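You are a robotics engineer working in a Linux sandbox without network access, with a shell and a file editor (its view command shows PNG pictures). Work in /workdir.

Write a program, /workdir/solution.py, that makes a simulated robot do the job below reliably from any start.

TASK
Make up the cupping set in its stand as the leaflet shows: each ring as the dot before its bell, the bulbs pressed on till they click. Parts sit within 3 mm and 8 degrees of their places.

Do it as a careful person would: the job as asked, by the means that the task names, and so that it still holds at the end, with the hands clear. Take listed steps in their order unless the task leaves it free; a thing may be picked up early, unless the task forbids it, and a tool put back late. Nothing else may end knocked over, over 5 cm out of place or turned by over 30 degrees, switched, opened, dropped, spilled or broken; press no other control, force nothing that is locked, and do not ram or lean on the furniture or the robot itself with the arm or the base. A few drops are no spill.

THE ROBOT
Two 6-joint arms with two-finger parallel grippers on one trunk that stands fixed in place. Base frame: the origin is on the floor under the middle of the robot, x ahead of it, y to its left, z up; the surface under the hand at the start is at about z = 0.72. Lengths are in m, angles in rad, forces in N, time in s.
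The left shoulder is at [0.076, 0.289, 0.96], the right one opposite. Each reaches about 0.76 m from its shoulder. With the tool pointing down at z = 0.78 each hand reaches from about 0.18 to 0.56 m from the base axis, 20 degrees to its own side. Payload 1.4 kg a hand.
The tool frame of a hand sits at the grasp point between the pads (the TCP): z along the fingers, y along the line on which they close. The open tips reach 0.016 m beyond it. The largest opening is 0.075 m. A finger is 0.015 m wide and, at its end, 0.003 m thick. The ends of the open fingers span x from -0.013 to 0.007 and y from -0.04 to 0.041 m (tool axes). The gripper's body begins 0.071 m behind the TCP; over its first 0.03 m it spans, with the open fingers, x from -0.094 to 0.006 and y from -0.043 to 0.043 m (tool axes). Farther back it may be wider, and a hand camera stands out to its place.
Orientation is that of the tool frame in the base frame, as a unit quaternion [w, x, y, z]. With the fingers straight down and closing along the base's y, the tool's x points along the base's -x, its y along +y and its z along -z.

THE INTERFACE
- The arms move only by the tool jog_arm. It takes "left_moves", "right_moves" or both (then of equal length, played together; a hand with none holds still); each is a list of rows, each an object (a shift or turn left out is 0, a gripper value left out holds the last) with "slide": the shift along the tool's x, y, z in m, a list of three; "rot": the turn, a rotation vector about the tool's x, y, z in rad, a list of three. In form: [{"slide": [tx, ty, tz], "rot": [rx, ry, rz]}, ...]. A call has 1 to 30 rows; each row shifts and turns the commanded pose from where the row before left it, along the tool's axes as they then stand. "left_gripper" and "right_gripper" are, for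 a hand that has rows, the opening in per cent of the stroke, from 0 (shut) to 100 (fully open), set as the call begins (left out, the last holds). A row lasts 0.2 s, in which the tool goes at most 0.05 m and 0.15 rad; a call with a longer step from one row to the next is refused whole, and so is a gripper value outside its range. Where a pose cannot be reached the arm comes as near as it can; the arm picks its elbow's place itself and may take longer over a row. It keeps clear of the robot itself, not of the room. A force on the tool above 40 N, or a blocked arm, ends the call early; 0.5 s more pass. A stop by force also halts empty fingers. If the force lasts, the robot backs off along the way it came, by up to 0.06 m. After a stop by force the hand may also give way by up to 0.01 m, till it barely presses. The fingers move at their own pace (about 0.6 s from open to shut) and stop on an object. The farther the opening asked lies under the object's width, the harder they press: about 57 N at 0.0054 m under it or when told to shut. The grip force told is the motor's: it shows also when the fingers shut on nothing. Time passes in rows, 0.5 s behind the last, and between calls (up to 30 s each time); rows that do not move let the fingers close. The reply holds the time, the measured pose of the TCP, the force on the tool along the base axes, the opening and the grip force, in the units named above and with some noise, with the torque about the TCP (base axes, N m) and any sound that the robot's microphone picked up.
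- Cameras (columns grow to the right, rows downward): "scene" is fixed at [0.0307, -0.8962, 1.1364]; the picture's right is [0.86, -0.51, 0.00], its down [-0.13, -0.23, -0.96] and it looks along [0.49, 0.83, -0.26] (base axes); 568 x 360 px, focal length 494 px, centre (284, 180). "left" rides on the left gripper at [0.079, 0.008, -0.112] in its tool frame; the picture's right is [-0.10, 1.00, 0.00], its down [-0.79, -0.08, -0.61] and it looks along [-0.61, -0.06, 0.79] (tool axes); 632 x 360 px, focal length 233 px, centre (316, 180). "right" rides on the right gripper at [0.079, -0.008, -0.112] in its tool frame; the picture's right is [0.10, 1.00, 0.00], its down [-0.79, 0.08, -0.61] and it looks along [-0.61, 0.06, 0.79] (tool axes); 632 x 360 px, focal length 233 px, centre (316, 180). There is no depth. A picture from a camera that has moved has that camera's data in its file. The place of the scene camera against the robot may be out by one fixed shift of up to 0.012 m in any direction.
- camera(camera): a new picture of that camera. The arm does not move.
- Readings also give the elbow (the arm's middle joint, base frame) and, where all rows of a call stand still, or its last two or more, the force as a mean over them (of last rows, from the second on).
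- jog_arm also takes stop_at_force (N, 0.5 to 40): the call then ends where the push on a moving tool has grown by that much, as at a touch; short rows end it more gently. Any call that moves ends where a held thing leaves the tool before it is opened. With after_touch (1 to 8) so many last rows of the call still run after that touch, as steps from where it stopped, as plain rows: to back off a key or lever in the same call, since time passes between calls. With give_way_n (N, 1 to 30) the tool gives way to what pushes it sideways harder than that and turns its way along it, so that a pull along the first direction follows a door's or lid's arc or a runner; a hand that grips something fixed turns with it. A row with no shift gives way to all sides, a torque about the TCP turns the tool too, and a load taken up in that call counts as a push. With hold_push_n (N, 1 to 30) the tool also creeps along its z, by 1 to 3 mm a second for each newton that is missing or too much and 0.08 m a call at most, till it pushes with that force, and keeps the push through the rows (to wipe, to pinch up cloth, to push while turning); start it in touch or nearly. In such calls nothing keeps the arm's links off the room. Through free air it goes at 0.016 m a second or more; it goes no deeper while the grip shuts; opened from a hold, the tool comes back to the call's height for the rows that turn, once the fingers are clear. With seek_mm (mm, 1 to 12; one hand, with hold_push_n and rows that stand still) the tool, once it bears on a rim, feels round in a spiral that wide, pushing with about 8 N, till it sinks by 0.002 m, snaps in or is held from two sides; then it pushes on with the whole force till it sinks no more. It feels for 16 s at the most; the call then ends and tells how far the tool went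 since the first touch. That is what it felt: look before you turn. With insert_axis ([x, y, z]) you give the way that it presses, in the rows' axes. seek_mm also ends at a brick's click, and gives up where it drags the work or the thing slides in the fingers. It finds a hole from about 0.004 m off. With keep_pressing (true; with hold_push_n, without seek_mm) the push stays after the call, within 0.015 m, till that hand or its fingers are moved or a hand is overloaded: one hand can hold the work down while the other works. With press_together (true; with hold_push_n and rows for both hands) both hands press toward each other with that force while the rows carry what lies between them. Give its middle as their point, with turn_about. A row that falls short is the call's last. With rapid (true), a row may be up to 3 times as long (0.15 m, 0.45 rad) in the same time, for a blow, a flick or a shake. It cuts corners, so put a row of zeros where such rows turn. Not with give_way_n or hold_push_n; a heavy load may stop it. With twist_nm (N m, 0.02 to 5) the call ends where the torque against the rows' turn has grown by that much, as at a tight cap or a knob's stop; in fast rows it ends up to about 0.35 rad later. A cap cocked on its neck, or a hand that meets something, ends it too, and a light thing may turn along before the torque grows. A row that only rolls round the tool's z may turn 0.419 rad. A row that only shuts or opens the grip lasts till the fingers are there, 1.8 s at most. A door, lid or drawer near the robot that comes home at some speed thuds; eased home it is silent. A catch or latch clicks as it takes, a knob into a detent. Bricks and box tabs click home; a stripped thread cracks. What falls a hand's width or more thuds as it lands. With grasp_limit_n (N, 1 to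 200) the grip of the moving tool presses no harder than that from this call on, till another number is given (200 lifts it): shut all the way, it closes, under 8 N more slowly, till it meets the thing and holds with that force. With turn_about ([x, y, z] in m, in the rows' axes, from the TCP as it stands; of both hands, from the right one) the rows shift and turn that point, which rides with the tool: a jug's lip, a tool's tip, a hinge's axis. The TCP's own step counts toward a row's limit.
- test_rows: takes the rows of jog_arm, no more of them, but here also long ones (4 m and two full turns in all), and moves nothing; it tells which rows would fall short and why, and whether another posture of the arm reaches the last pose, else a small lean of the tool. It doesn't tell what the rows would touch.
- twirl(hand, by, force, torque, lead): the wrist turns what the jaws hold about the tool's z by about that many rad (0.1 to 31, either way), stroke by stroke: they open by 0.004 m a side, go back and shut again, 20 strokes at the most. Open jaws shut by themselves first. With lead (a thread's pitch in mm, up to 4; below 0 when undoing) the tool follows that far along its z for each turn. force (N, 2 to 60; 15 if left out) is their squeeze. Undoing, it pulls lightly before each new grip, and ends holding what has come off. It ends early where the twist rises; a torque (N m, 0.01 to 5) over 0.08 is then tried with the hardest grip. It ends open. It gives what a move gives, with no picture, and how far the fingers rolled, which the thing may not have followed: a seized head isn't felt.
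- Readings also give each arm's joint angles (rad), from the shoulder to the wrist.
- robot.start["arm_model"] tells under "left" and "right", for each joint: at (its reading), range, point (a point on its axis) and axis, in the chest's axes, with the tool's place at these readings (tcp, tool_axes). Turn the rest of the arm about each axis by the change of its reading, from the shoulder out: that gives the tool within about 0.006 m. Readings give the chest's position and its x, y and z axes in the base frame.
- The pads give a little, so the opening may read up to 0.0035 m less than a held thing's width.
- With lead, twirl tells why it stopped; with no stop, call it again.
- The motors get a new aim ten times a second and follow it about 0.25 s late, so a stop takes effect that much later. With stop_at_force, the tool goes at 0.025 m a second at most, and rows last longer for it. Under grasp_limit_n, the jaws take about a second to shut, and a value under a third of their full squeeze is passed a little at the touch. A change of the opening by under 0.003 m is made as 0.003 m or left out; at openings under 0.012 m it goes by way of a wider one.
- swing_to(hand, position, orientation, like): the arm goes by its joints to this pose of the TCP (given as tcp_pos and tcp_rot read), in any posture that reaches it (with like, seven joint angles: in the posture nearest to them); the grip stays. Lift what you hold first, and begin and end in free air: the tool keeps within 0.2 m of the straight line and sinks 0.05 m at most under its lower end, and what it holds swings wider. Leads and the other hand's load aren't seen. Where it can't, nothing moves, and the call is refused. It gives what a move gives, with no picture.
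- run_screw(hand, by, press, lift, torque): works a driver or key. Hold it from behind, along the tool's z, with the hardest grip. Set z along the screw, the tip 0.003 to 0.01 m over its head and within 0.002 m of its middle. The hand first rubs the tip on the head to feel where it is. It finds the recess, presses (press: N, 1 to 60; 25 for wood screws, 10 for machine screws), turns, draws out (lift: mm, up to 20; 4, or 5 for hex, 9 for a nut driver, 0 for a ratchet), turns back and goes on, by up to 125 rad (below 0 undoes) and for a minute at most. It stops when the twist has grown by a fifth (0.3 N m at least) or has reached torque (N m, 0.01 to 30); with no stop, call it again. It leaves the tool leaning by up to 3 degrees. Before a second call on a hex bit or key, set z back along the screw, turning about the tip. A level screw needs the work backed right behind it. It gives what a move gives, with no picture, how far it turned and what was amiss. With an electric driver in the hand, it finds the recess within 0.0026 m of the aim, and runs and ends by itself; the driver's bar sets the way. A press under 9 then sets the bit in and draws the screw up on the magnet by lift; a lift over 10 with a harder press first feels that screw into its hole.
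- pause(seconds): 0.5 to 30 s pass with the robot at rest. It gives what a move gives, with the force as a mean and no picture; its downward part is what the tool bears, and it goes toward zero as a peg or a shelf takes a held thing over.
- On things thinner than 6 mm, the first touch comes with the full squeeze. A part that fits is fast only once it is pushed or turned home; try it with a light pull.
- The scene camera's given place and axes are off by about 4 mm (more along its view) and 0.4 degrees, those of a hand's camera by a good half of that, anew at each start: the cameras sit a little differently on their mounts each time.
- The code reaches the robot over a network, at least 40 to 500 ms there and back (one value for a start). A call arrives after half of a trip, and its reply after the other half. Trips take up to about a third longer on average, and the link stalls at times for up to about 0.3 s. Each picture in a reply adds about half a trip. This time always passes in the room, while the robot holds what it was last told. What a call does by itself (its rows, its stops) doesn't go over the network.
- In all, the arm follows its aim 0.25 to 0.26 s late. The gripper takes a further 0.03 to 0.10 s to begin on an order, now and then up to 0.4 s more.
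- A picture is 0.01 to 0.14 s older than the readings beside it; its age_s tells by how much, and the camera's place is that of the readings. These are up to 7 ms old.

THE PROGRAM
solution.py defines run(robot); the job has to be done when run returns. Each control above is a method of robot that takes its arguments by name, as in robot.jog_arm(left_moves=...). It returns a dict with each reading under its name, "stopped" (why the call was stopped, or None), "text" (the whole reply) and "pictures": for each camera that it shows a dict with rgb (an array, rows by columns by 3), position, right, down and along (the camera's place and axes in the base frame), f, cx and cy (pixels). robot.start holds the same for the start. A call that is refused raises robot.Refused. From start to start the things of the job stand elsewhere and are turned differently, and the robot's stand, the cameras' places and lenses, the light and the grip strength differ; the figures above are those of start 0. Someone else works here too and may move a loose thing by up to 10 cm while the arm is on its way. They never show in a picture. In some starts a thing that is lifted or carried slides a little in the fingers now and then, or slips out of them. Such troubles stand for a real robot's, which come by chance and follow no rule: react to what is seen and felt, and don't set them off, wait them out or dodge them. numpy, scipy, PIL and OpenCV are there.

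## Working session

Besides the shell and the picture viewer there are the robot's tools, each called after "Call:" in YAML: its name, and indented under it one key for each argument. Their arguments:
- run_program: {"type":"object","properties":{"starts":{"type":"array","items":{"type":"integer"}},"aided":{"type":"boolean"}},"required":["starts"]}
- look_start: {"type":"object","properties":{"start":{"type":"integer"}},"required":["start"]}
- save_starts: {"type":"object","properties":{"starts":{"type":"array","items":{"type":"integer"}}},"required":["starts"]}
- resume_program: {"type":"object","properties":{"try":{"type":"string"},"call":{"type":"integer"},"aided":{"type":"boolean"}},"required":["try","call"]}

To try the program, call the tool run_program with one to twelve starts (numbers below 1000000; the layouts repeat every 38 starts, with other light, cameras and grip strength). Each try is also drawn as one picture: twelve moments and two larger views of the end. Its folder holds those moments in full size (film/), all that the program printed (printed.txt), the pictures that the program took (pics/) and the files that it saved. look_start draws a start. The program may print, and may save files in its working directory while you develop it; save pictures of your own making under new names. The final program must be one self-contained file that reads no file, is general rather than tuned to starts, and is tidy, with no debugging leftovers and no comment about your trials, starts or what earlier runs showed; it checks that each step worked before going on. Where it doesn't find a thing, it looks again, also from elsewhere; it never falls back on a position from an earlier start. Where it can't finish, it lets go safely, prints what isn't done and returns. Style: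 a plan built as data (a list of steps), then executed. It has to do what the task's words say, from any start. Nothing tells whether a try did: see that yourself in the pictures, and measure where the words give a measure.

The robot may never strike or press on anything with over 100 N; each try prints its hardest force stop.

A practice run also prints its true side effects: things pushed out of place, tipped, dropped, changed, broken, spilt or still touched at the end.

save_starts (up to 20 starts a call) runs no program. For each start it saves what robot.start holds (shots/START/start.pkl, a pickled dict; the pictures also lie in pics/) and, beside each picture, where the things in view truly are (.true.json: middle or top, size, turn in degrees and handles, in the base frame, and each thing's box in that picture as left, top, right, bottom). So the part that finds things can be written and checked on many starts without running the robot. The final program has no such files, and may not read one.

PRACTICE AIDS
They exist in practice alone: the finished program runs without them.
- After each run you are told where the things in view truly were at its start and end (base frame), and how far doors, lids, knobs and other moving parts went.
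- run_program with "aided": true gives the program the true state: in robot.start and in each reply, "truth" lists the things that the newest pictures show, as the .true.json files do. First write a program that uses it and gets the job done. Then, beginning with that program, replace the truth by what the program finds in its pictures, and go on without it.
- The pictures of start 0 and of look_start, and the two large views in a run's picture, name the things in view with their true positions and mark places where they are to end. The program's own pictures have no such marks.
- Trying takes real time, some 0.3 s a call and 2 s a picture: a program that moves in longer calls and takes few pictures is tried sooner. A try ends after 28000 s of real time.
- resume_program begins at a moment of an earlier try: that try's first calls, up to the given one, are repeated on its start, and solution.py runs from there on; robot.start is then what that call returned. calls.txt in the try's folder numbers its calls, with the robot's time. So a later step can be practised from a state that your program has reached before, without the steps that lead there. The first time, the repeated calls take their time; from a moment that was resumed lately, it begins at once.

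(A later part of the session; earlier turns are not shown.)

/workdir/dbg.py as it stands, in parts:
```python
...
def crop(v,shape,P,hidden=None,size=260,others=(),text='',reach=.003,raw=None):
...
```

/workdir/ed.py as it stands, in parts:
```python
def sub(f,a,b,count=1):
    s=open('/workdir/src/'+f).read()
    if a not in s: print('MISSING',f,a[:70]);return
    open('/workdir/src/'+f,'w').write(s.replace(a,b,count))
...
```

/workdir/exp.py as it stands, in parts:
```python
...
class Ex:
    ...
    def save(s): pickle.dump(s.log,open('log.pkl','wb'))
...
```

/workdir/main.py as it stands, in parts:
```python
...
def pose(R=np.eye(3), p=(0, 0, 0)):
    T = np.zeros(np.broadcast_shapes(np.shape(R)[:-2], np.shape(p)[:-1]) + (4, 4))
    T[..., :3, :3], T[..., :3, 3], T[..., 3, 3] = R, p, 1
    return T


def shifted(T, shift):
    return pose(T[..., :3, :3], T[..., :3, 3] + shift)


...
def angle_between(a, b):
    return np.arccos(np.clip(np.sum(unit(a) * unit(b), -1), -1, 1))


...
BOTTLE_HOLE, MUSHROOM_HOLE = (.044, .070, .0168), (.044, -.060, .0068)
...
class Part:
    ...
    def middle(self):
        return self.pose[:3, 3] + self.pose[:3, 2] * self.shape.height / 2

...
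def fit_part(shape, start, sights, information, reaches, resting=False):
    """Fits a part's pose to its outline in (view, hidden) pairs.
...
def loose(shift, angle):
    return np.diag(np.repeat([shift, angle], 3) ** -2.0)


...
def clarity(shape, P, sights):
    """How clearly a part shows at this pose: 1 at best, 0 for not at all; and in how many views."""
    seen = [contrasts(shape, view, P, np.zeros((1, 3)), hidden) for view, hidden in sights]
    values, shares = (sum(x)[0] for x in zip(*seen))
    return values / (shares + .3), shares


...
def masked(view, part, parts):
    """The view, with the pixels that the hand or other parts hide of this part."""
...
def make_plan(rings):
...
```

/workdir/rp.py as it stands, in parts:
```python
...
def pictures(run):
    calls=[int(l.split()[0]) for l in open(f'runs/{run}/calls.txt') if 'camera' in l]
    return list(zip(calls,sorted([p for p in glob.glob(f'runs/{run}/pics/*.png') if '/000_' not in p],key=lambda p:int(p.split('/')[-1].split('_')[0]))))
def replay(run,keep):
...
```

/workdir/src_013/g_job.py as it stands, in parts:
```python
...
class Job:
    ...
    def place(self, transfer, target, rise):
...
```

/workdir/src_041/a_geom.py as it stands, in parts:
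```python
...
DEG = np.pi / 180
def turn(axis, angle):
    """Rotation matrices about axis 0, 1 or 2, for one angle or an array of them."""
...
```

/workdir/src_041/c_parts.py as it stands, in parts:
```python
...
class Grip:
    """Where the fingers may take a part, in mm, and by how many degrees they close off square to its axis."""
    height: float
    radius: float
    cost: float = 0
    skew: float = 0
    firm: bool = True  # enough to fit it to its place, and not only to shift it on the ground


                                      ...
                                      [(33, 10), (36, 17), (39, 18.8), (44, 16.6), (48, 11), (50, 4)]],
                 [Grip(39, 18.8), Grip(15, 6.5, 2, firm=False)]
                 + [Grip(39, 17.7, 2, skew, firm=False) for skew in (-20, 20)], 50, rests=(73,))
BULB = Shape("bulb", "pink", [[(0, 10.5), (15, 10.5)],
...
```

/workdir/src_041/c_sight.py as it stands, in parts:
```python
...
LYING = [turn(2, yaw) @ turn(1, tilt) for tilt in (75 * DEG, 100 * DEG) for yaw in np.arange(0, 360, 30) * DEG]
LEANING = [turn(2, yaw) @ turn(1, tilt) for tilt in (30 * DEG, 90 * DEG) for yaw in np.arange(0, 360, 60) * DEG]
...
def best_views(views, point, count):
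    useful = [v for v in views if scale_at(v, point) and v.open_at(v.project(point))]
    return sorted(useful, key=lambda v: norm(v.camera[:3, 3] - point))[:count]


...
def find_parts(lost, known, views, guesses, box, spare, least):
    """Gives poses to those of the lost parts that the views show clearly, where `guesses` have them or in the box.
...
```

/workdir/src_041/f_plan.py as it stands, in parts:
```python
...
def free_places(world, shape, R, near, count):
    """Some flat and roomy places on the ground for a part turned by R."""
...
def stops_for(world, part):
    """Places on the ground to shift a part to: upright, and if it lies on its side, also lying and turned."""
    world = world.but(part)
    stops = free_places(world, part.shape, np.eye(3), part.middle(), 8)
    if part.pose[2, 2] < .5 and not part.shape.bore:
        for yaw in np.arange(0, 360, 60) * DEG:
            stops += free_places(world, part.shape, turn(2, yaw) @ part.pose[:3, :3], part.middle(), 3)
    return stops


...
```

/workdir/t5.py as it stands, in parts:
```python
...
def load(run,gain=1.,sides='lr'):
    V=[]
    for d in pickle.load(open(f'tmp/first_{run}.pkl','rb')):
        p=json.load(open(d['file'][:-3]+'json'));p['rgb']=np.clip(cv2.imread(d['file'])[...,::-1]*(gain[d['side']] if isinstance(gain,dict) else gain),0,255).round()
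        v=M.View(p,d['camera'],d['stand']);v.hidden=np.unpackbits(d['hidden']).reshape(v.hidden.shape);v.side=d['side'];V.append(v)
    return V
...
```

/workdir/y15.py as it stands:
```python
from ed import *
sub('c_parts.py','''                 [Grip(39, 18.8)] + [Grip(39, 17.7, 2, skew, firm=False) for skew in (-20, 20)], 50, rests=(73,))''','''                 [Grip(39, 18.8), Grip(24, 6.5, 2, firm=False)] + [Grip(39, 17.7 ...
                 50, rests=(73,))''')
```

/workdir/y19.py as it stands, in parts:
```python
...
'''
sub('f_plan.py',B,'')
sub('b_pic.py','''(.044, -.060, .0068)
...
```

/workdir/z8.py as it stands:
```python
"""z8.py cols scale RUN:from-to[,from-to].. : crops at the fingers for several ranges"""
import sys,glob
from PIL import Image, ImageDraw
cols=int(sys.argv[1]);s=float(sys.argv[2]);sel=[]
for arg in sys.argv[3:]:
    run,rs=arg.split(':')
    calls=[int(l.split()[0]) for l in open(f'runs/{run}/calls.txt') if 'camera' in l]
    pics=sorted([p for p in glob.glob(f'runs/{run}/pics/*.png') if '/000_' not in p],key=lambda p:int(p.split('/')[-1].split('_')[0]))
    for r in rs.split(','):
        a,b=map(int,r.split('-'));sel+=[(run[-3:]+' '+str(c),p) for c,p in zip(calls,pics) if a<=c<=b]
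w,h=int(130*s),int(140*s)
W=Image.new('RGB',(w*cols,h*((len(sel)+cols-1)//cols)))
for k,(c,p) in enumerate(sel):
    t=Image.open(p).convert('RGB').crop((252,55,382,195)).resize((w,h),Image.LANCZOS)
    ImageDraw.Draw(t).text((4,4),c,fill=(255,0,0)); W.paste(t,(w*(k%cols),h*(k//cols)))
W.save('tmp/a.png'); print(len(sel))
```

View /workdir/tmp/b.png

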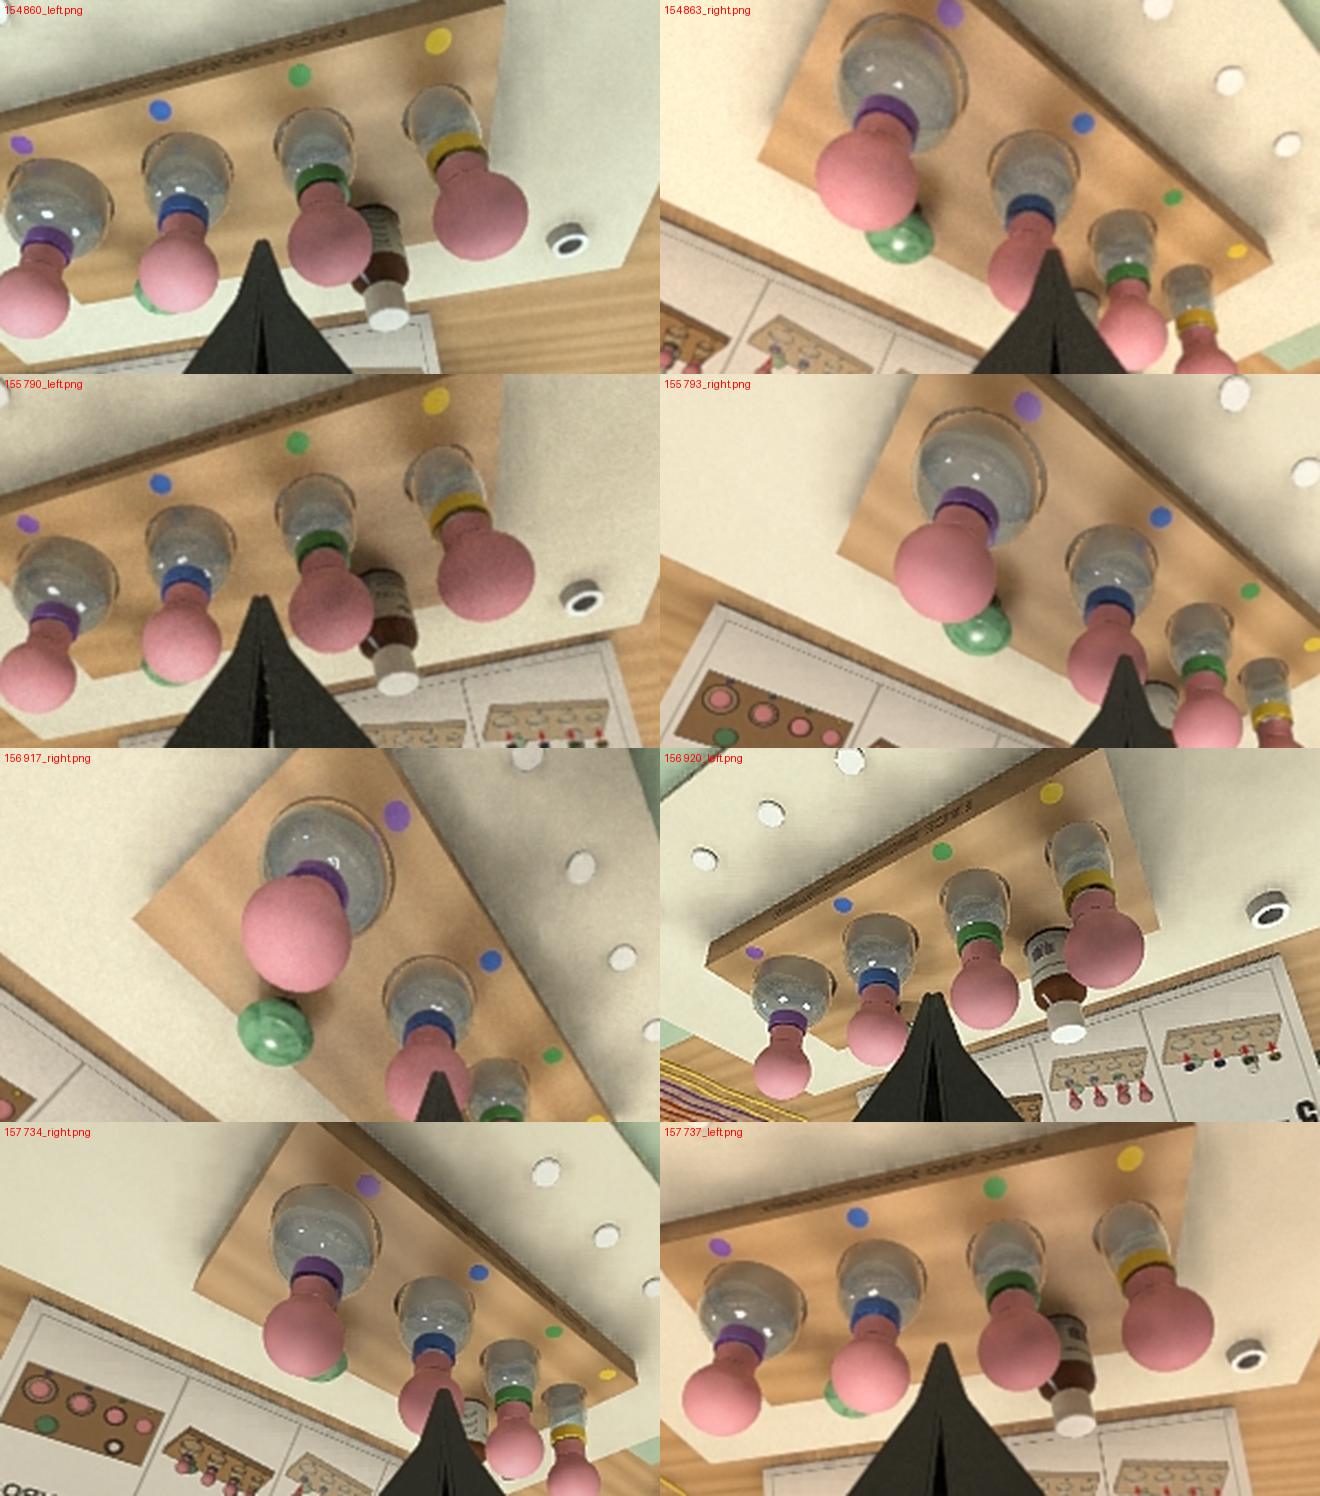

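View /workdir/tmp/c.png

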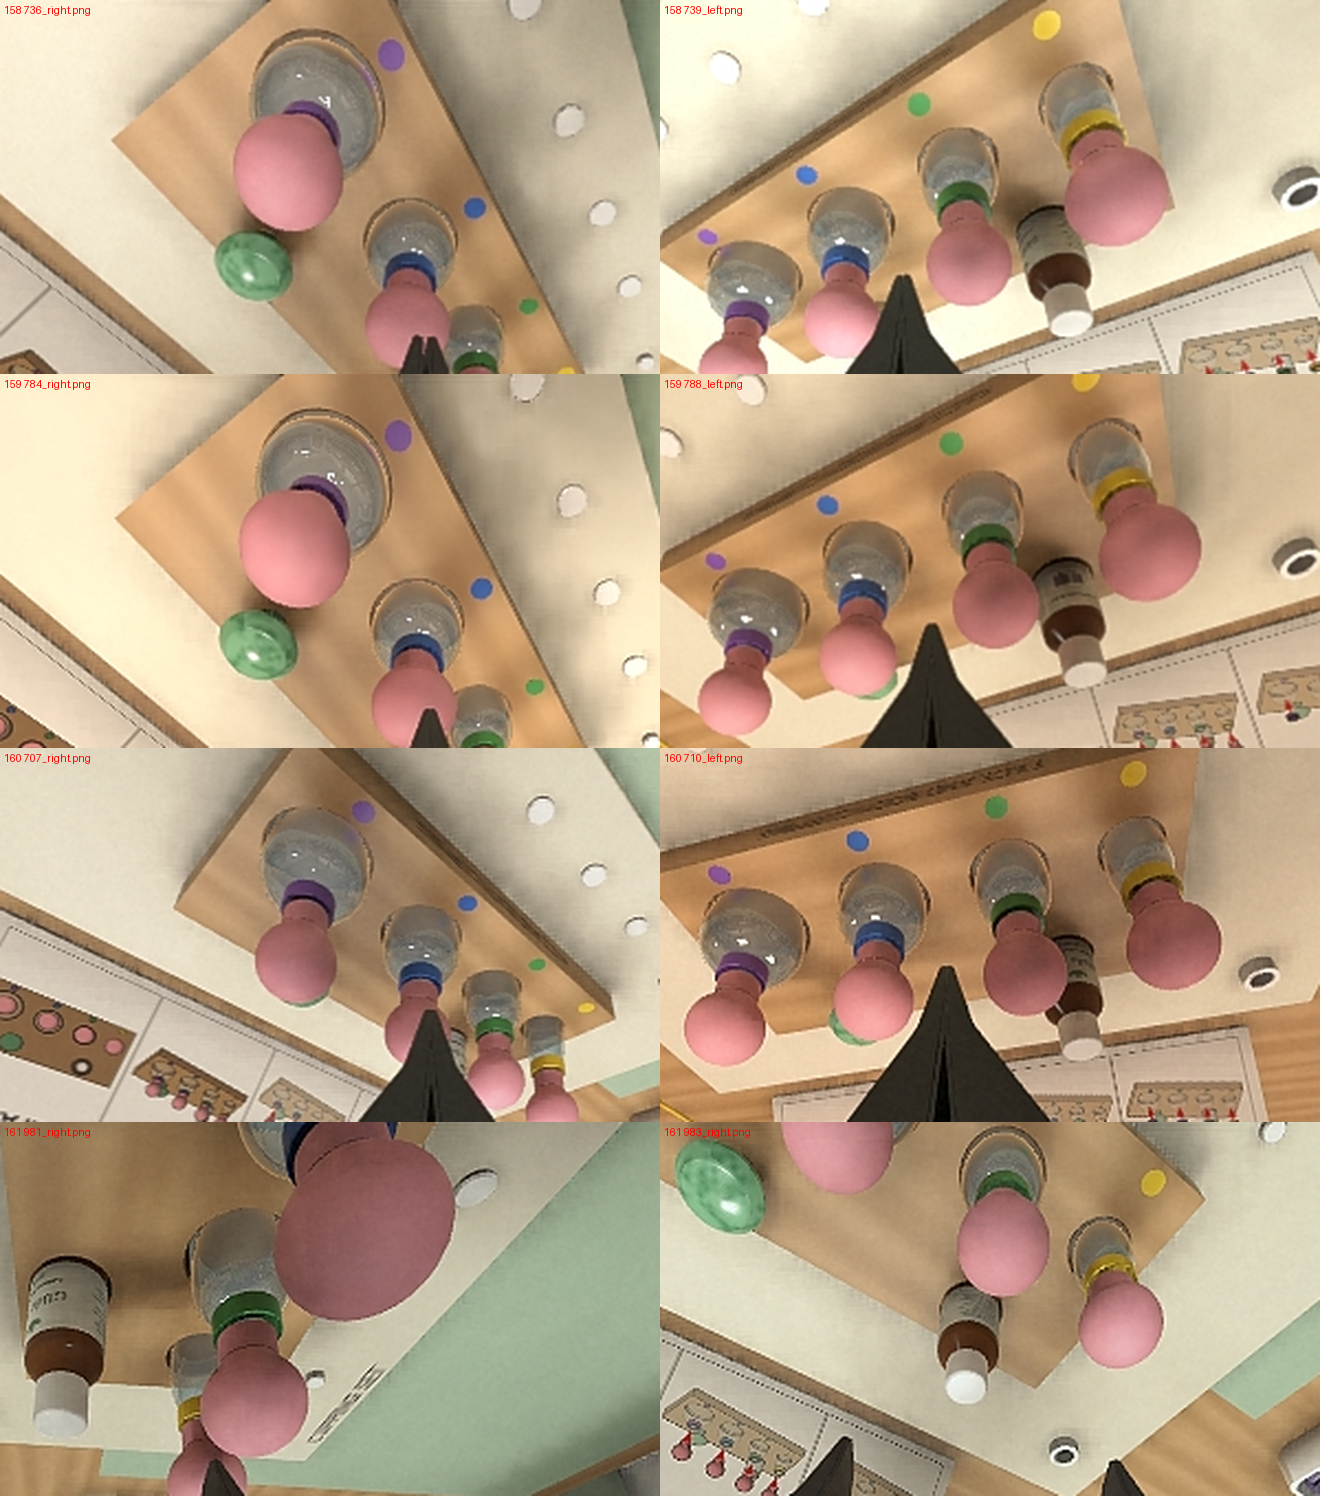

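View /workdir/tmp/d.png

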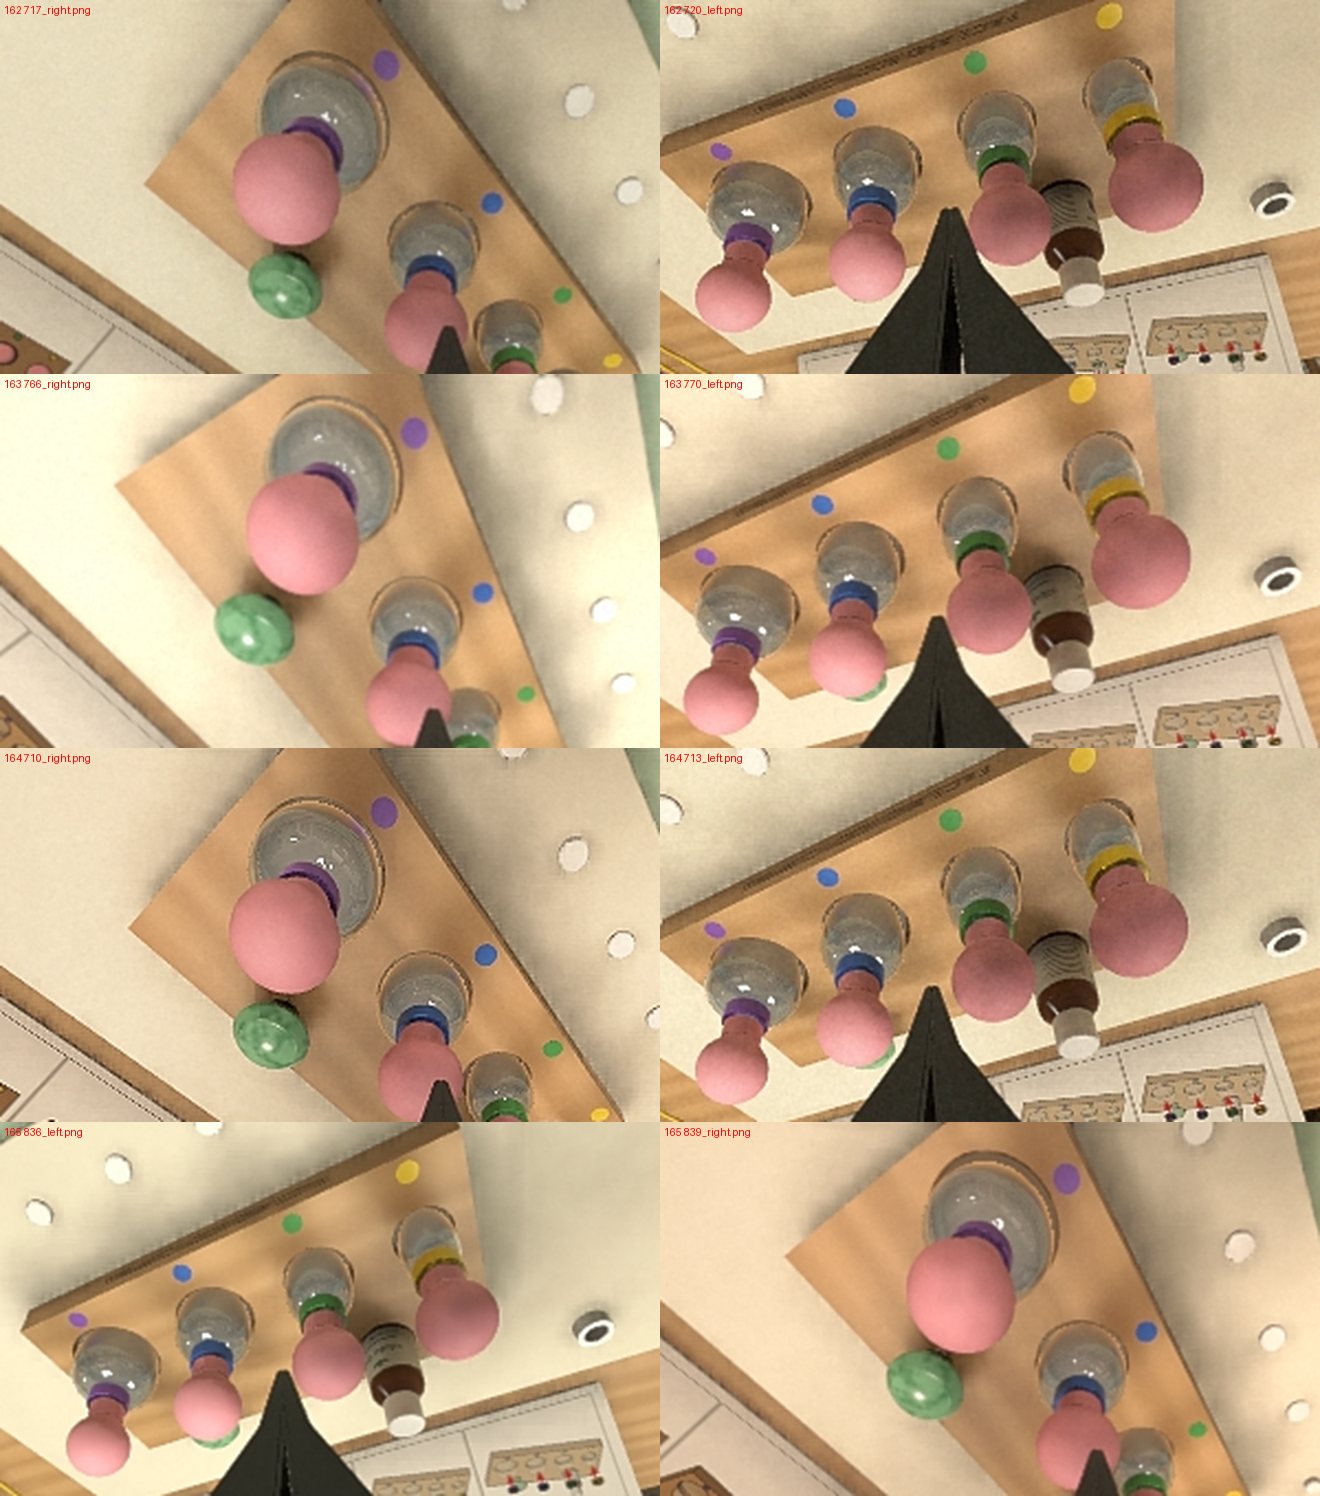

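```bash
cd /workdir; cat > z13.py <<'EOF'
from rp import *
W,V=replay('041_start156',lambda c:c<40 or 60<c<200 or c>740)
P0=M.pose(p=(*M.MUSHROOM_HOLE[:2],M.STAND_Z-.015))
late=[v for v in V if v.call>740]
P=late[-1].stand@P0
part=M.Part(M.MUSHROOM,P)
plan=M.make_plan(M.RINGS)
parts=[M.Part(s.shape,late[-1].stand@s.place.pose) for s in plan if s.action=='put' and s.shape is not M.MUSHROOM]+[part]
good=[]
for v in late:
    s=M.masked(v,part,parts); c,share=M.clarity(M.MUSHROOM,P,[s])
    if share>.5: good.append(s)
print(len(good))
for dz in (0,.005):
    F,_,fit,n=M.fit_part(M.MUSHROOM,M.shifted(P,M.UP*dz),good,M.loose(.01,.2),(.006,.004,.003,.002,.0015))
    print((M.Part(M.MUSHROOM,F).middle()-part.middle())*1000,'tilt',round(M.angle_between(F[:3,2],M.UP)/M.DEG,1),fit,n)
EOF
python z13.py; python z8.py 8 1.25 041_start154:178-205 041_start159:68-86 041_start161:203-226
```

```text
24
[ 0.7 -0.4 -1.7] tilt 1.5 486 950
[ 0.7 -0.4 -1.7] tilt 2.1 483 955
23
```

View /workdir/tmp/a.png

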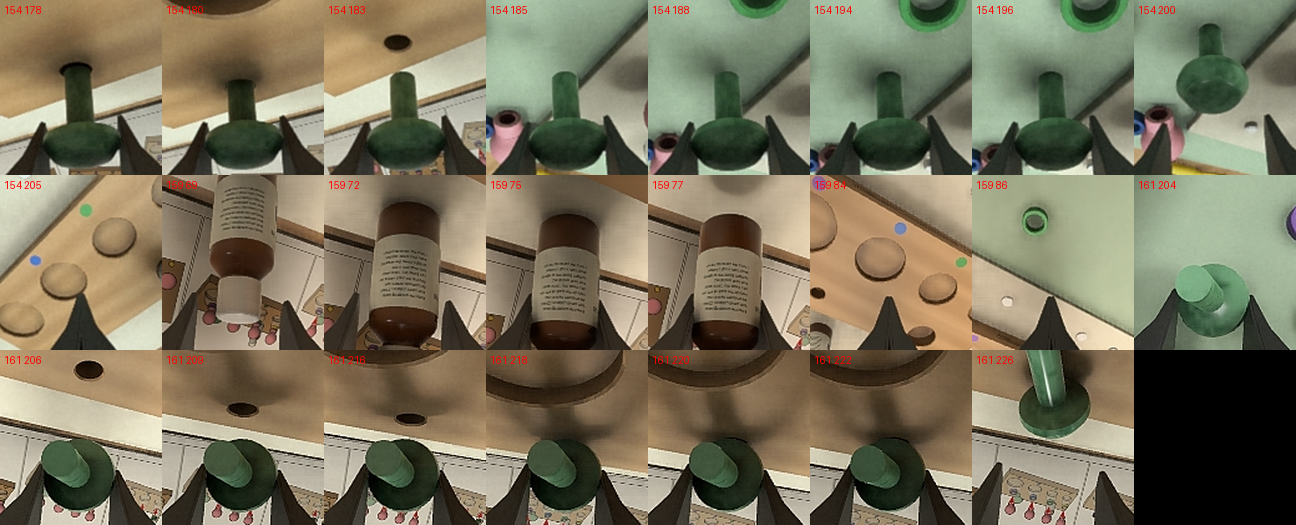

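```bash
cd /workdir; python z8.py 10 1.0 041_start161:110-134,165-204,270-345
```

```text
53
```

View /workdir/tmp/a.png

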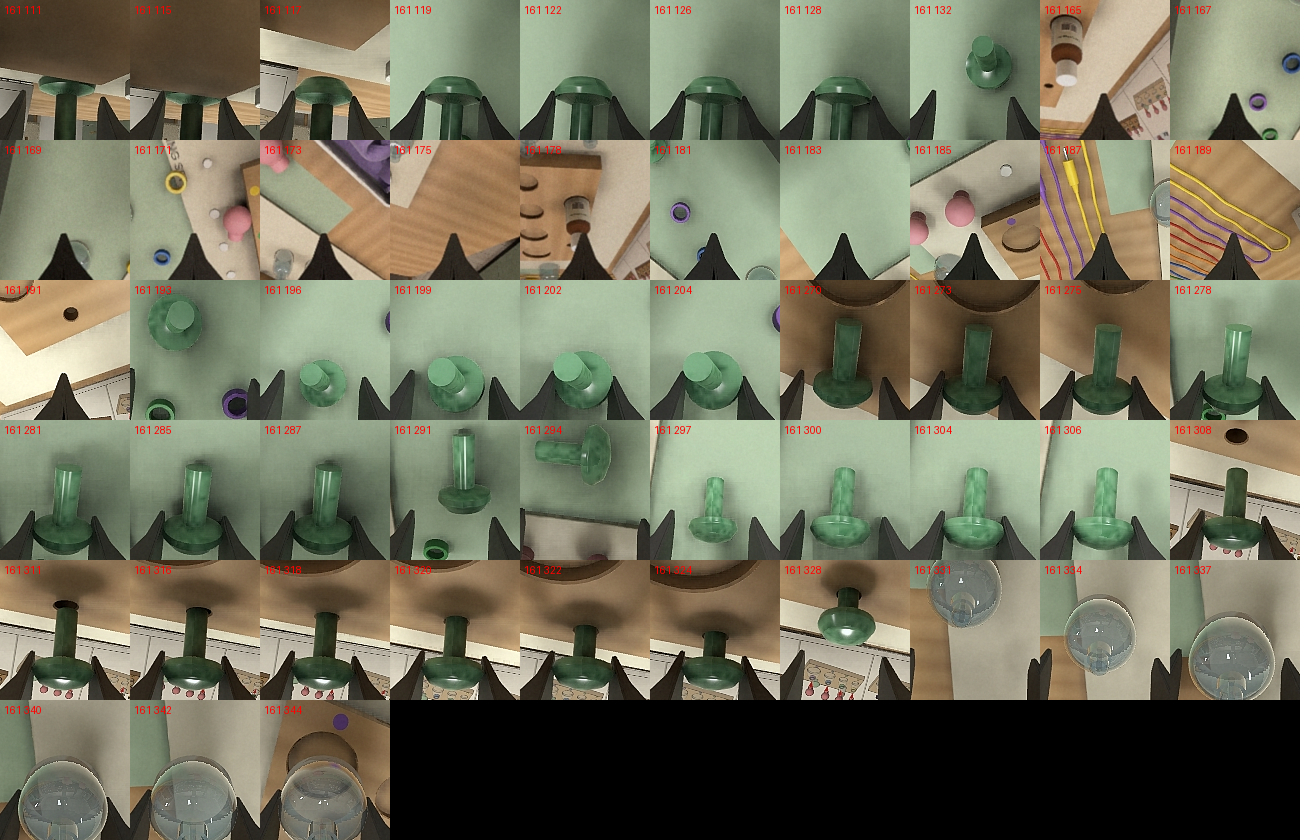

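```bash
cd /workdir && grep camera runs/041_start161/calls.txt | awk '$1>36 && $1<135 {printf "%s(%ds) ", $1, $2}'; cat > z14.py <<'EOF'
"""z14.py cols scale RUN calls.. : whole pictures"""
import sys
from rp import pictures
from PIL import Image, ImageDraw
cols=int(sys.argv[1]);s=float(sys.argv[2]);P=dict(pictures(sys.argv[3]));sel=list(map(int,sys.argv[4:]))
w,h=int(400*s),int(260*s)
W=Image.new('RGB',(w*cols,h*((len(sel)+cols-1)//cols)))
for k,c in enumerate(sel):
    c=min(P,key=lambda x:abs(x-c))
    t=Image.open(P[c]).convert('RGB').crop((116,0,516,260)).resize((w,h),Image.LANCZOS)
    ImageDraw.Draw(t).text((4,4),str(c)+P[c].split('_')[-1][:1],fill=(255,0,0)); W.paste(t,(w*(k%cols),h*(k//cols)))
W.save('tmp/a.png')
EOF
python z14.py 3 1.1 041_start161 37 39 52 66 104 106 108 111 115
```

```text
39(141s) 46(151s) 48(154s) 51(164s) 54(168s) 58(174s) 60(177s) 64(183s) 67(198s) 70(203s) 73(207s) 76(212s) 78(214s) 80(218s) 83(223s) 88(230s) 90(235s) 92(239s) 94(242s) 98(249s) 101(259s) 103(263s) 105(282s) 108(288s) 111(292s) 115(297s) 117(300s) 119(308s) 122(312s) 126(318s) 128(321s) 132(328s) 
```

View /workdir/tmp/a.png

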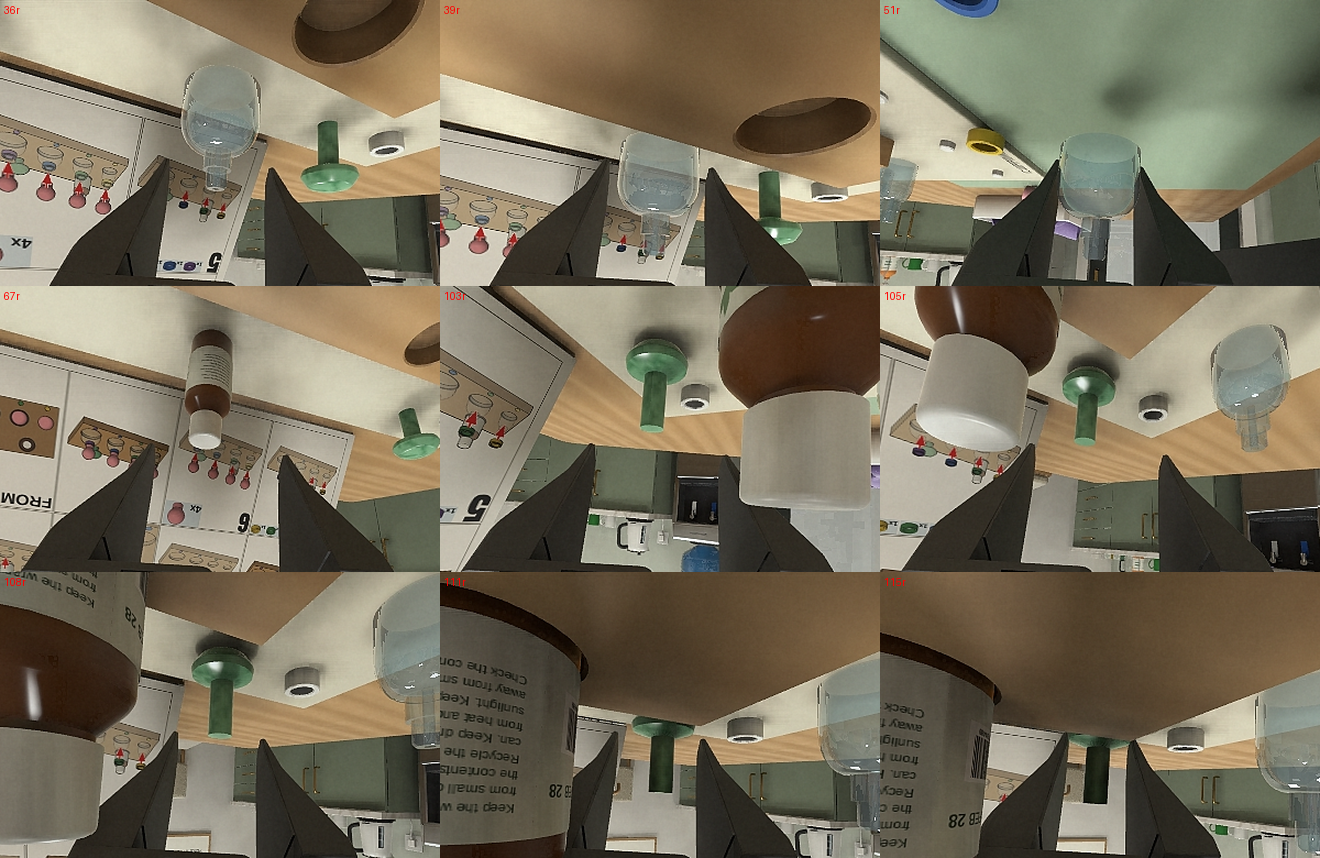

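```bash
cd /workdir && sed -i 's/w,h=int(400\*s),int(260\*s)/X=0 if len(sys.argv[3])>40 else 116;w,h=int(632*s),int(260*s)/; s/crop((116,0,516,260))/crop((0,0,632,260))/' z14.py && python z14.py 3 .7 041_start161 67 70 73 78 80 83 94 98 101; sed -n '/^def fit_resting/,$p' src/c_sight.py
```

```text
def fit_resting(shape, start, sights, doubt=.01):
    """The pose of a part on the ground and how well it matches. It rests as usual unless the views say otherwise."""
    reaches = (.008, .006, .005, .004, .003, .003, .002, .0015)[doubt < .008:]

    def fitted(start, information, resting):
        P, _, fitting, in_sight = fit_part(shape, start, sights, information, reaches, resting)
        return P, match(shape, P, sights, fitting, in_sight)

    stand = sights[-1][0].stand
    P, score = fitted(start, loose(doubt, .3), True)
    if shape.bore and P[2, 2] < 0:
        P = P @ pose(turn(0, np.pi), UP * shape.height)
    tilt = angle_between(P[:3, 2], UP)
    if tilt > 50 * DEG:
        change, tilting = min(np.array(shape.rests) * DEG - tilt, key=abs), np.r_[0, 0, 0, unit(np.cross(UP, P[:3, 2]))]
        if not level_around(carry(P, shape.balls()[0]), .004, stand).all():
            return P, score - .2 * abs(change)
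        start = moved(P, Part(shape, P).middle(), change * tilting)
        lying = fitted(start, loose(doubt, .3) + 1e6 * np.outer(tilting, tilting), True)
        return max(lying, (P, score - .2), key=lambda fit: fit[1])
    middle = carry(start if start[2, 2] > .99 else P, UP[None] * shape.height / 2)[0]
    sliding = np.diag([doubt ** -2, doubt ** -2, 1e10, 1e7, 1e7, 1e7])
    upright = fitted(resting_pose(shape, middle, np.eye(3), stand), sliding, False)
    propped = tilt > 5 * DEG or abs(lowest_gap(shape, P, stand)[1]) > .004
    margin = .04 if propped and not level_around(middle, shape.radius + .004, stand) else .2
    return (P, score) if score > upright[1] + margin else upright


CLEAR, SURE = .2, .33  # the least match that counts as seeing a part where it should be, and as finding one
SPOT_HEIGHTS = {"glass": (.016, .028), "pink": (.022,), "brown": (.005, .016, .058), "jade": (.016, .04)}
LYING = [turn(2, yaw) @ turn(1, tilt) for tilt in (75 * DEG, 100 * DEG) for yaw in np.arange(0, 360, 30) * DEG]
LEANING = [turn(2, yaw) @ turn(1, tilt) for tilt in (30 * DEG, 90 * DEG) for yaw in np.arange(0, 360, 60) * DEG]


def spots(look, views, box, heights, count):
    """Places at which most views show this look, the clearest first."""
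    cell = .004
    points = level_grid(box, cell)
    points[..., 2] = ground(points, views[-1].stand)
    points = points + np.multiply.outer(heights, UP)[:, None, None]
    total, weight = np.zeros(points.shape[:-1]), np.full(points.shape[:-1], .7)
    for view in views:
        pixels = view.project(points)
        seen = view.open_at(pixels) & ~view.behind_stand(points)
        total += seen * view.sample(evidence(view, look), pixels)
        weight += seen
    scores = np.array([cv2.blur(np.maximum(layer + .3, 0), (5, 5)) for layer in total / weight]).max(0)
    found = []
    for _ in range(count):
        best = np.unravel_index(np.argmax(scores), scores.shape)
        if scores[best] < .15:
            break
        found.append(points[0][best] - heights[0] * UP)
        scores[norm(points[0][..., :2] - found[-1][:2]) < .03] = 0
    return found


def best_views(views, point, count):
    useful = [v for v in views if scale_at(v, point) and v.open_at(v.project(point))]
    return sorted(useful, key=lambda v: norm(v.camera[:3, 3] - point))[:count]


def likeliest_poses(shape, spot, views, count=3):
    """Resting poses near the spot that match the views best."""
    stand = views[-1].stand
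    shifts = level_grid((-.015, .016, -.015, .016), .003).reshape(-1, 3)
    shifts[:, 2] = ground(spot + shifts, stand) - ground(spot, stand)
    tried = []
    for R in [np.eye(3)] + (LEANING if shape.bore else LYING):
        P = resting_pose(shape, spot, R, stand)
        values, shares = (sum(x) for x in zip(*[contrasts(shape, v, P, shifts) for v in views]))
        scores = values / (shares + .5)
        tried.append((scores.max() + .05 * (R[2, 2] == 1), shifted(P, shifts[np.argmax(scores)])))
    return [P for _, P in sorted(tried, key=lambda t: -t[0])[:count]]


def clarity(shape, P, sights):
    """How clearly a part shows at this pose: 1 at best, 0 for not at all; and in how many views."""
    seen = [contrasts(shape, view, P, np.zeros((1, 3)), hidden) for view, hidden in sights]
    values, shares = (sum(x)[0] for x in zip(*seen))
    return values / (shares + .3), shares


def match(shape, P, sights, fitting, in_sight):
    return (clarity(shape, P, sights)[0] + fitting / (in_sight + 5)) / 2


def masked(view, part, parts):
    """The view, with the pixels that the hand or other parts hide of this part."""
    hidden = view.hidden.copy()
    eye = view.camera[:3, 3]
    for other in parts:
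        if other is not part and other.pose is not None:
            if other.shape.look == part.shape.look or norm(other.middle() - eye) < norm(part.middle() - eye):
                for skin in other.shape.skins:
                    view.paint(hidden, carry(other.pose, skin), 2)
    return view, hidden


def find_parts(lost, known, views, guesses, box, spare, least):
    """Gives poses to those of the lost parts that the views show clearly, where `guesses` have them or in the box.

    It examines `spare` more spots than there are parts of each look, and asks for a match better than `least`."""
    finds = []
    for part in guesses:
        sights = [masked(v, part, known) for v in best_views(views, part.middle(), 5)]
        if sights:
            P, score = fit_resting(part.shape, part.pose, sights)
            finds.append((score, Part(part.shape, P)))
    for look in {part.shape.look for part in lost}:
        shapes = {part.shape for part in lost if part.shape.look == look}
        count = sum(part.shape.look == look for part in lost + known) + spare
        for spot in spots(look, views, box, SPOT_HEIGHTS.get(look, (.006,)), count):
            near = best_views(views, spot + .01 * UP, 5)
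            for shape in shapes if near else ():
                sights = [masked(v, Part(shape, pose(p=spot)), known) for v in near]
                for start in likeliest_poses(shape, spot, near):
                    P, score = fit_resting(shape, start, sights)
                    finds.append((score, Part(shape, P)))
    finds = [(score - .25 * any(inside(area, find.middle()) for area, _ in BYSTANDERS), find) for score, find in finds]
    taken = list(known)
    for score, find in sorted(finds, key=lambda f: -f[0]):
        part = next((p for p in lost if p.shape is find.shape and p.pose is None), None)
        if part and score > least and not any(find.overlaps(other) or other.overlaps(find) for other in taken):
            part.pose = find.pose
            note("found", part, score)
            taken.append(part)
```

View /workdir/tmp/a.png

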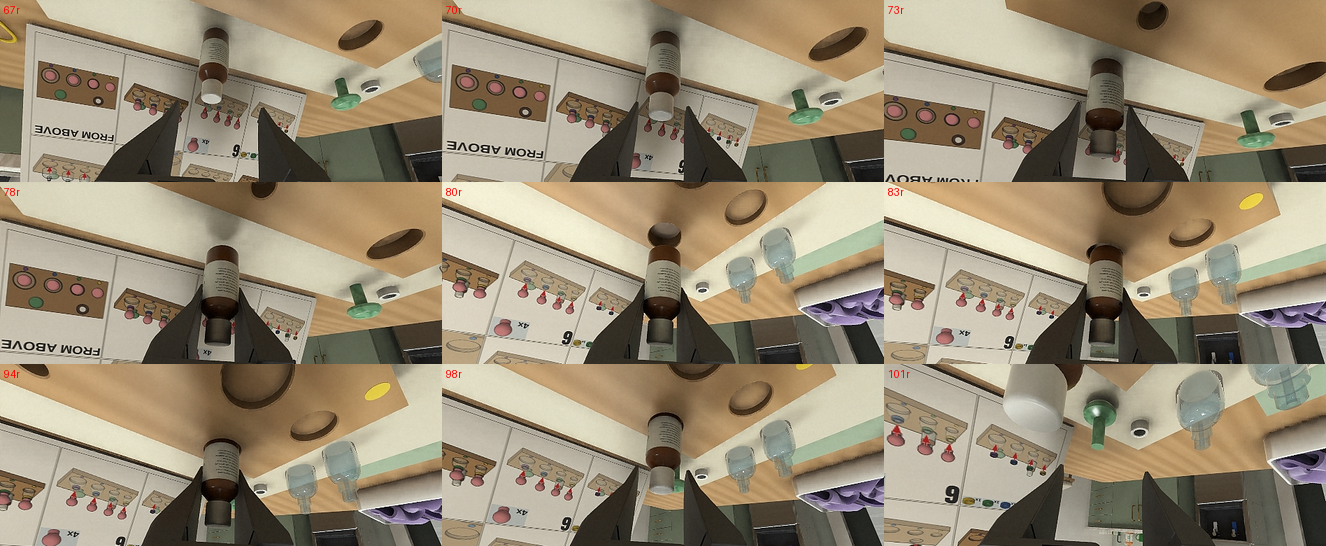

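```bash
cd /workdir && cat > tmp/edit5.py <<'EOF'
from ed import sub
sub('c_parts.py', '''                 [Grip(39, 18.8), Grip(15, 6.5, 2, firm=False)]
                 + [Grip(39, 17.7, 2, skew, firm=False) for skew in (-20, 20)], 50, rests=(73,))''',
'''                 [Grip(39, 18.8), Grip(15, 6.5, 2, firm=False), Grip(39, 18.8, 1, 180, firm=False)]
                 + [Grip(39, 17.7, 2, skew, firm=False) for skew in (-20, 20)], 50, rests=(73, *range(160, 181)))''')
sub('c_parts.py', '''    """Where the fingers may take a part, in mm, and by how many degrees they close off square to its axis."""''',
'''    """Where the fingers may take a part, in mm, and by how many degrees they are rolled away from its top."""''')
sub('c_sight.py', '''    for R in [np.eye(3)] + (LEANING if shape.bore else LYING):''',
'''    for R in [np.eye(3)] + (LEANING if shape.bore else LYING) + [turn(1, np.pi)] * (180 in shape.rests):''')
sub('f_plan.py', '''    """Places on the ground to shift a part to: upright, and if it lies on its side, also lying and turned."""''',
'''    """Places on the ground to shift a part to: upright, and if it has fallen over, also on its side and turned."""''')
sub('f_plan.py', '''        for yaw in np.arange(0, 360, 60) * DEG:
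            stops += free_places(world, part.shape, turn(2, yaw) @ part.pose[:3, :3], part.middle(), 3)''',
'''        lying = part.pose[:3, :3] if part.pose[2, 2] > -.7 else turn(1, np.pi / 2)
        for yaw in np.arange(0, 360, 60) * DEG:
            stops += free_places(world, part.shape, turn(2, yaw) @ lying, part.middle(), 3)''')
EOF
PYTHONPATH=. python tmp/edit5.py && python build.py && python lint.py; grep -n -A3 "^def unit" src/a_geom.py; cat > z13.py <<'EOF'
from rp import *
import os
if not os.path.exists('tmp/v161.pkl'):
    W,V=replay('041_start161',lambda c:c<275)
    for v in V: v.maps={'glass':v.maps['glass']}
    for a in W.arms: a.robot=None
    pickle.dump((W,{v.call:v for v in V}),open('tmp/v161.pkl','wb'))
W,D=pickle.load(open('tmp/v161.pkl','rb'))
M.note=lambda k,*a: k=='found' and a[0].shape is M.MUSHROOM and print('   found',(a[0].middle()-(0,0,.72))*1000,round(M.angle_between(a[0].pose[:3,2],M.UP)/M.DEG),round(a[1],2))
for a,b in ((101,101),(101,103),(101,108),(134,134),(136,162),(193,193),(193,199),(226,232),(234,262)):
    views=[D[c] for c in D if a<=c<=b];print(a,b,len(views))
    p=M.Part(M.MUSHROOM)
    M.find_parts([p],[],views,[],(-.33,.17,-.42,.345),4,.1)
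    if p.pose is not None: print('   clarity',np.round([M.clarity(p.shape,p.pose,[(v,v.hidden)])[0]*100 for v in M.best_views(views,p.middle(),5)]))
EOF
python z13.py
```

```text
unused def run
70:def unit(v):
71-    return v / (norm(v)[..., None] + 1e-12)
72-
73-
101 101 1
   found [116.7 143.2  33. ] 179 0.7
   clarity [74.]
101 103 2
   found [116.5 143.4  33.1] 179 0.79
   clarity [73. 75.]
101 108 4
   found [116.7 143.3  33.1] 179 0.74
   clarity [62. 73. 72. 76.]
134 134 0Traceback (most recent call last):
  File "/workdir/z13.py", line 13, in <module>
    M.find_parts([p],[],views,[],(-.33,.17,-.42,.345),4,.1)
    ~~~~~~~~~~~~^^^^^^^^^^^^^^^^^^^^^^^^^^^^^^^^^^^^^^^^^^^
  File "/workdir/main.py", line 821, in find_parts
    for spot in spots(look, views, box, SPOT_HEIGHTS.get(look, (.006,)), count):
                ~~~~~^^^^^^^^^^^^^^^^^^^^^^^^^^^^^^^^^^^^^^^^^^^^^^^^^^^^^^^^^^
  File "/workdir/main.py", line 747, in spots
    points[..., 2] = ground(points, views[-1].stand)
                                    ~~~~~^^^^
IndexError: list index out of range
```

```bash
cd /workdir && sed -i 's/(101,101),(101,103),(101,108),(134,134),(136,162)/(132,132),(133,136),(137,163)/' z13.py && python z13.py; cat y7.py | head -40
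```

```text
132 132 1
   found [-260.4 -109.1   25.3] 171 0.67
   clarity [63.]
133 136 1
   found [-261.5 -110.9   25.1] 178 0.81
   clarity [76.]
137 163 11
   found [-266.2 -111.1   25.3] 163 0.88
   clarity [77. 76. 74. 72. 68.]
193 193 1
   found [-262.3 -111.2   25.2] 176 0.81
   clarity [75.]
193 199 3
   found [-262.7 -110.8   25.3] 174 0.87
   clarity [63. 75. 77.]
226 232 3
   found [ 25.3 -70.9  45.8] 74 0.73
   clarity [63. 71. 69.]
234 262 12
   found [ 25.2 -70.3  45.7] 73 0.6
   clarity [70. 67. 55. 54. 34.]
# coverage: take costs of a part lying anywhere behind / beside the stand
from sim import *
import sys,main
start=pickle.load(open('shots/0/start.pkl','rb'))
class R: pass
R.start=start
SH={s.name.split()[0]:s for s in [BOTTLE,MUSHROOM,BULB]+BELLS+RINGS}
TILT={'mushroom':75,'oil':90,'bulb':75,'tiny':95,'small':100,'medium':105,'large':110}
def one(a):
    name,seed,extra=a;rng=np.random.default_rng(seed);sh=SH[name]
    sh=copy.copy(sh);sh.grips=sh.grips+eval(extra)
    S=np.array([rng.choice([.51,.56]),rng.choice([-.11,-.06,-.01,.04,.09]),0]);arms=[Arm(R,h) for h in SIDES]
    for a in arms: a.base=shifted(a.home,-S)
    plan=make_plan(RINGS);stage=min(s.stage for s in plan if s.shape is SH[name])
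    w=World([Part(s.shape,s.place.pose,s.place) for s in plan if s.stage<stage])
    while True:
        p=np.array([rng.uniform(.085,.15),rng.uniform(-.23,.23),0]);P=resting_pose(sh,p,turn(2,rng.uniform(0,6.3))@turn(1,TILT[name]*DEG),np.eye(4));pts=carry(P,sh.skin)
        if box_distance(STAND,STAND_Z,pts).min()>0 and w.thing_distance(pts).min()>0 and box_distance(SOCKET,SOCKET_Z,pts).min()>0: break
    holds=holds_of(sh,False)
    return min((reach(w,a,Part(sh,P),Place(P),holds)[1]+[h.cost for h in holds]).min() for a in arms),S[0]
if __name__=='__main__':
    from multiprocessing import Pool
    for arg in sys.argv[1:]:
        name,_,extra=arg.partition(':');t=time.time()
        r=np.array(Pool(2).map(one,[(name,k,extra or '[]') for k in range(100)]))
        print(arg,*['x=%.2f: n %d <5 %d, <8 %d, finite %d;'%(x,len(c),(c<5).sum(),(c<8).sum(),np.isfinite(c).sum()) for x in(.51,.56) for c in [r[r[:,1]==x,0]]],'%.0fs'%(time.time()-t),flush=True)
```

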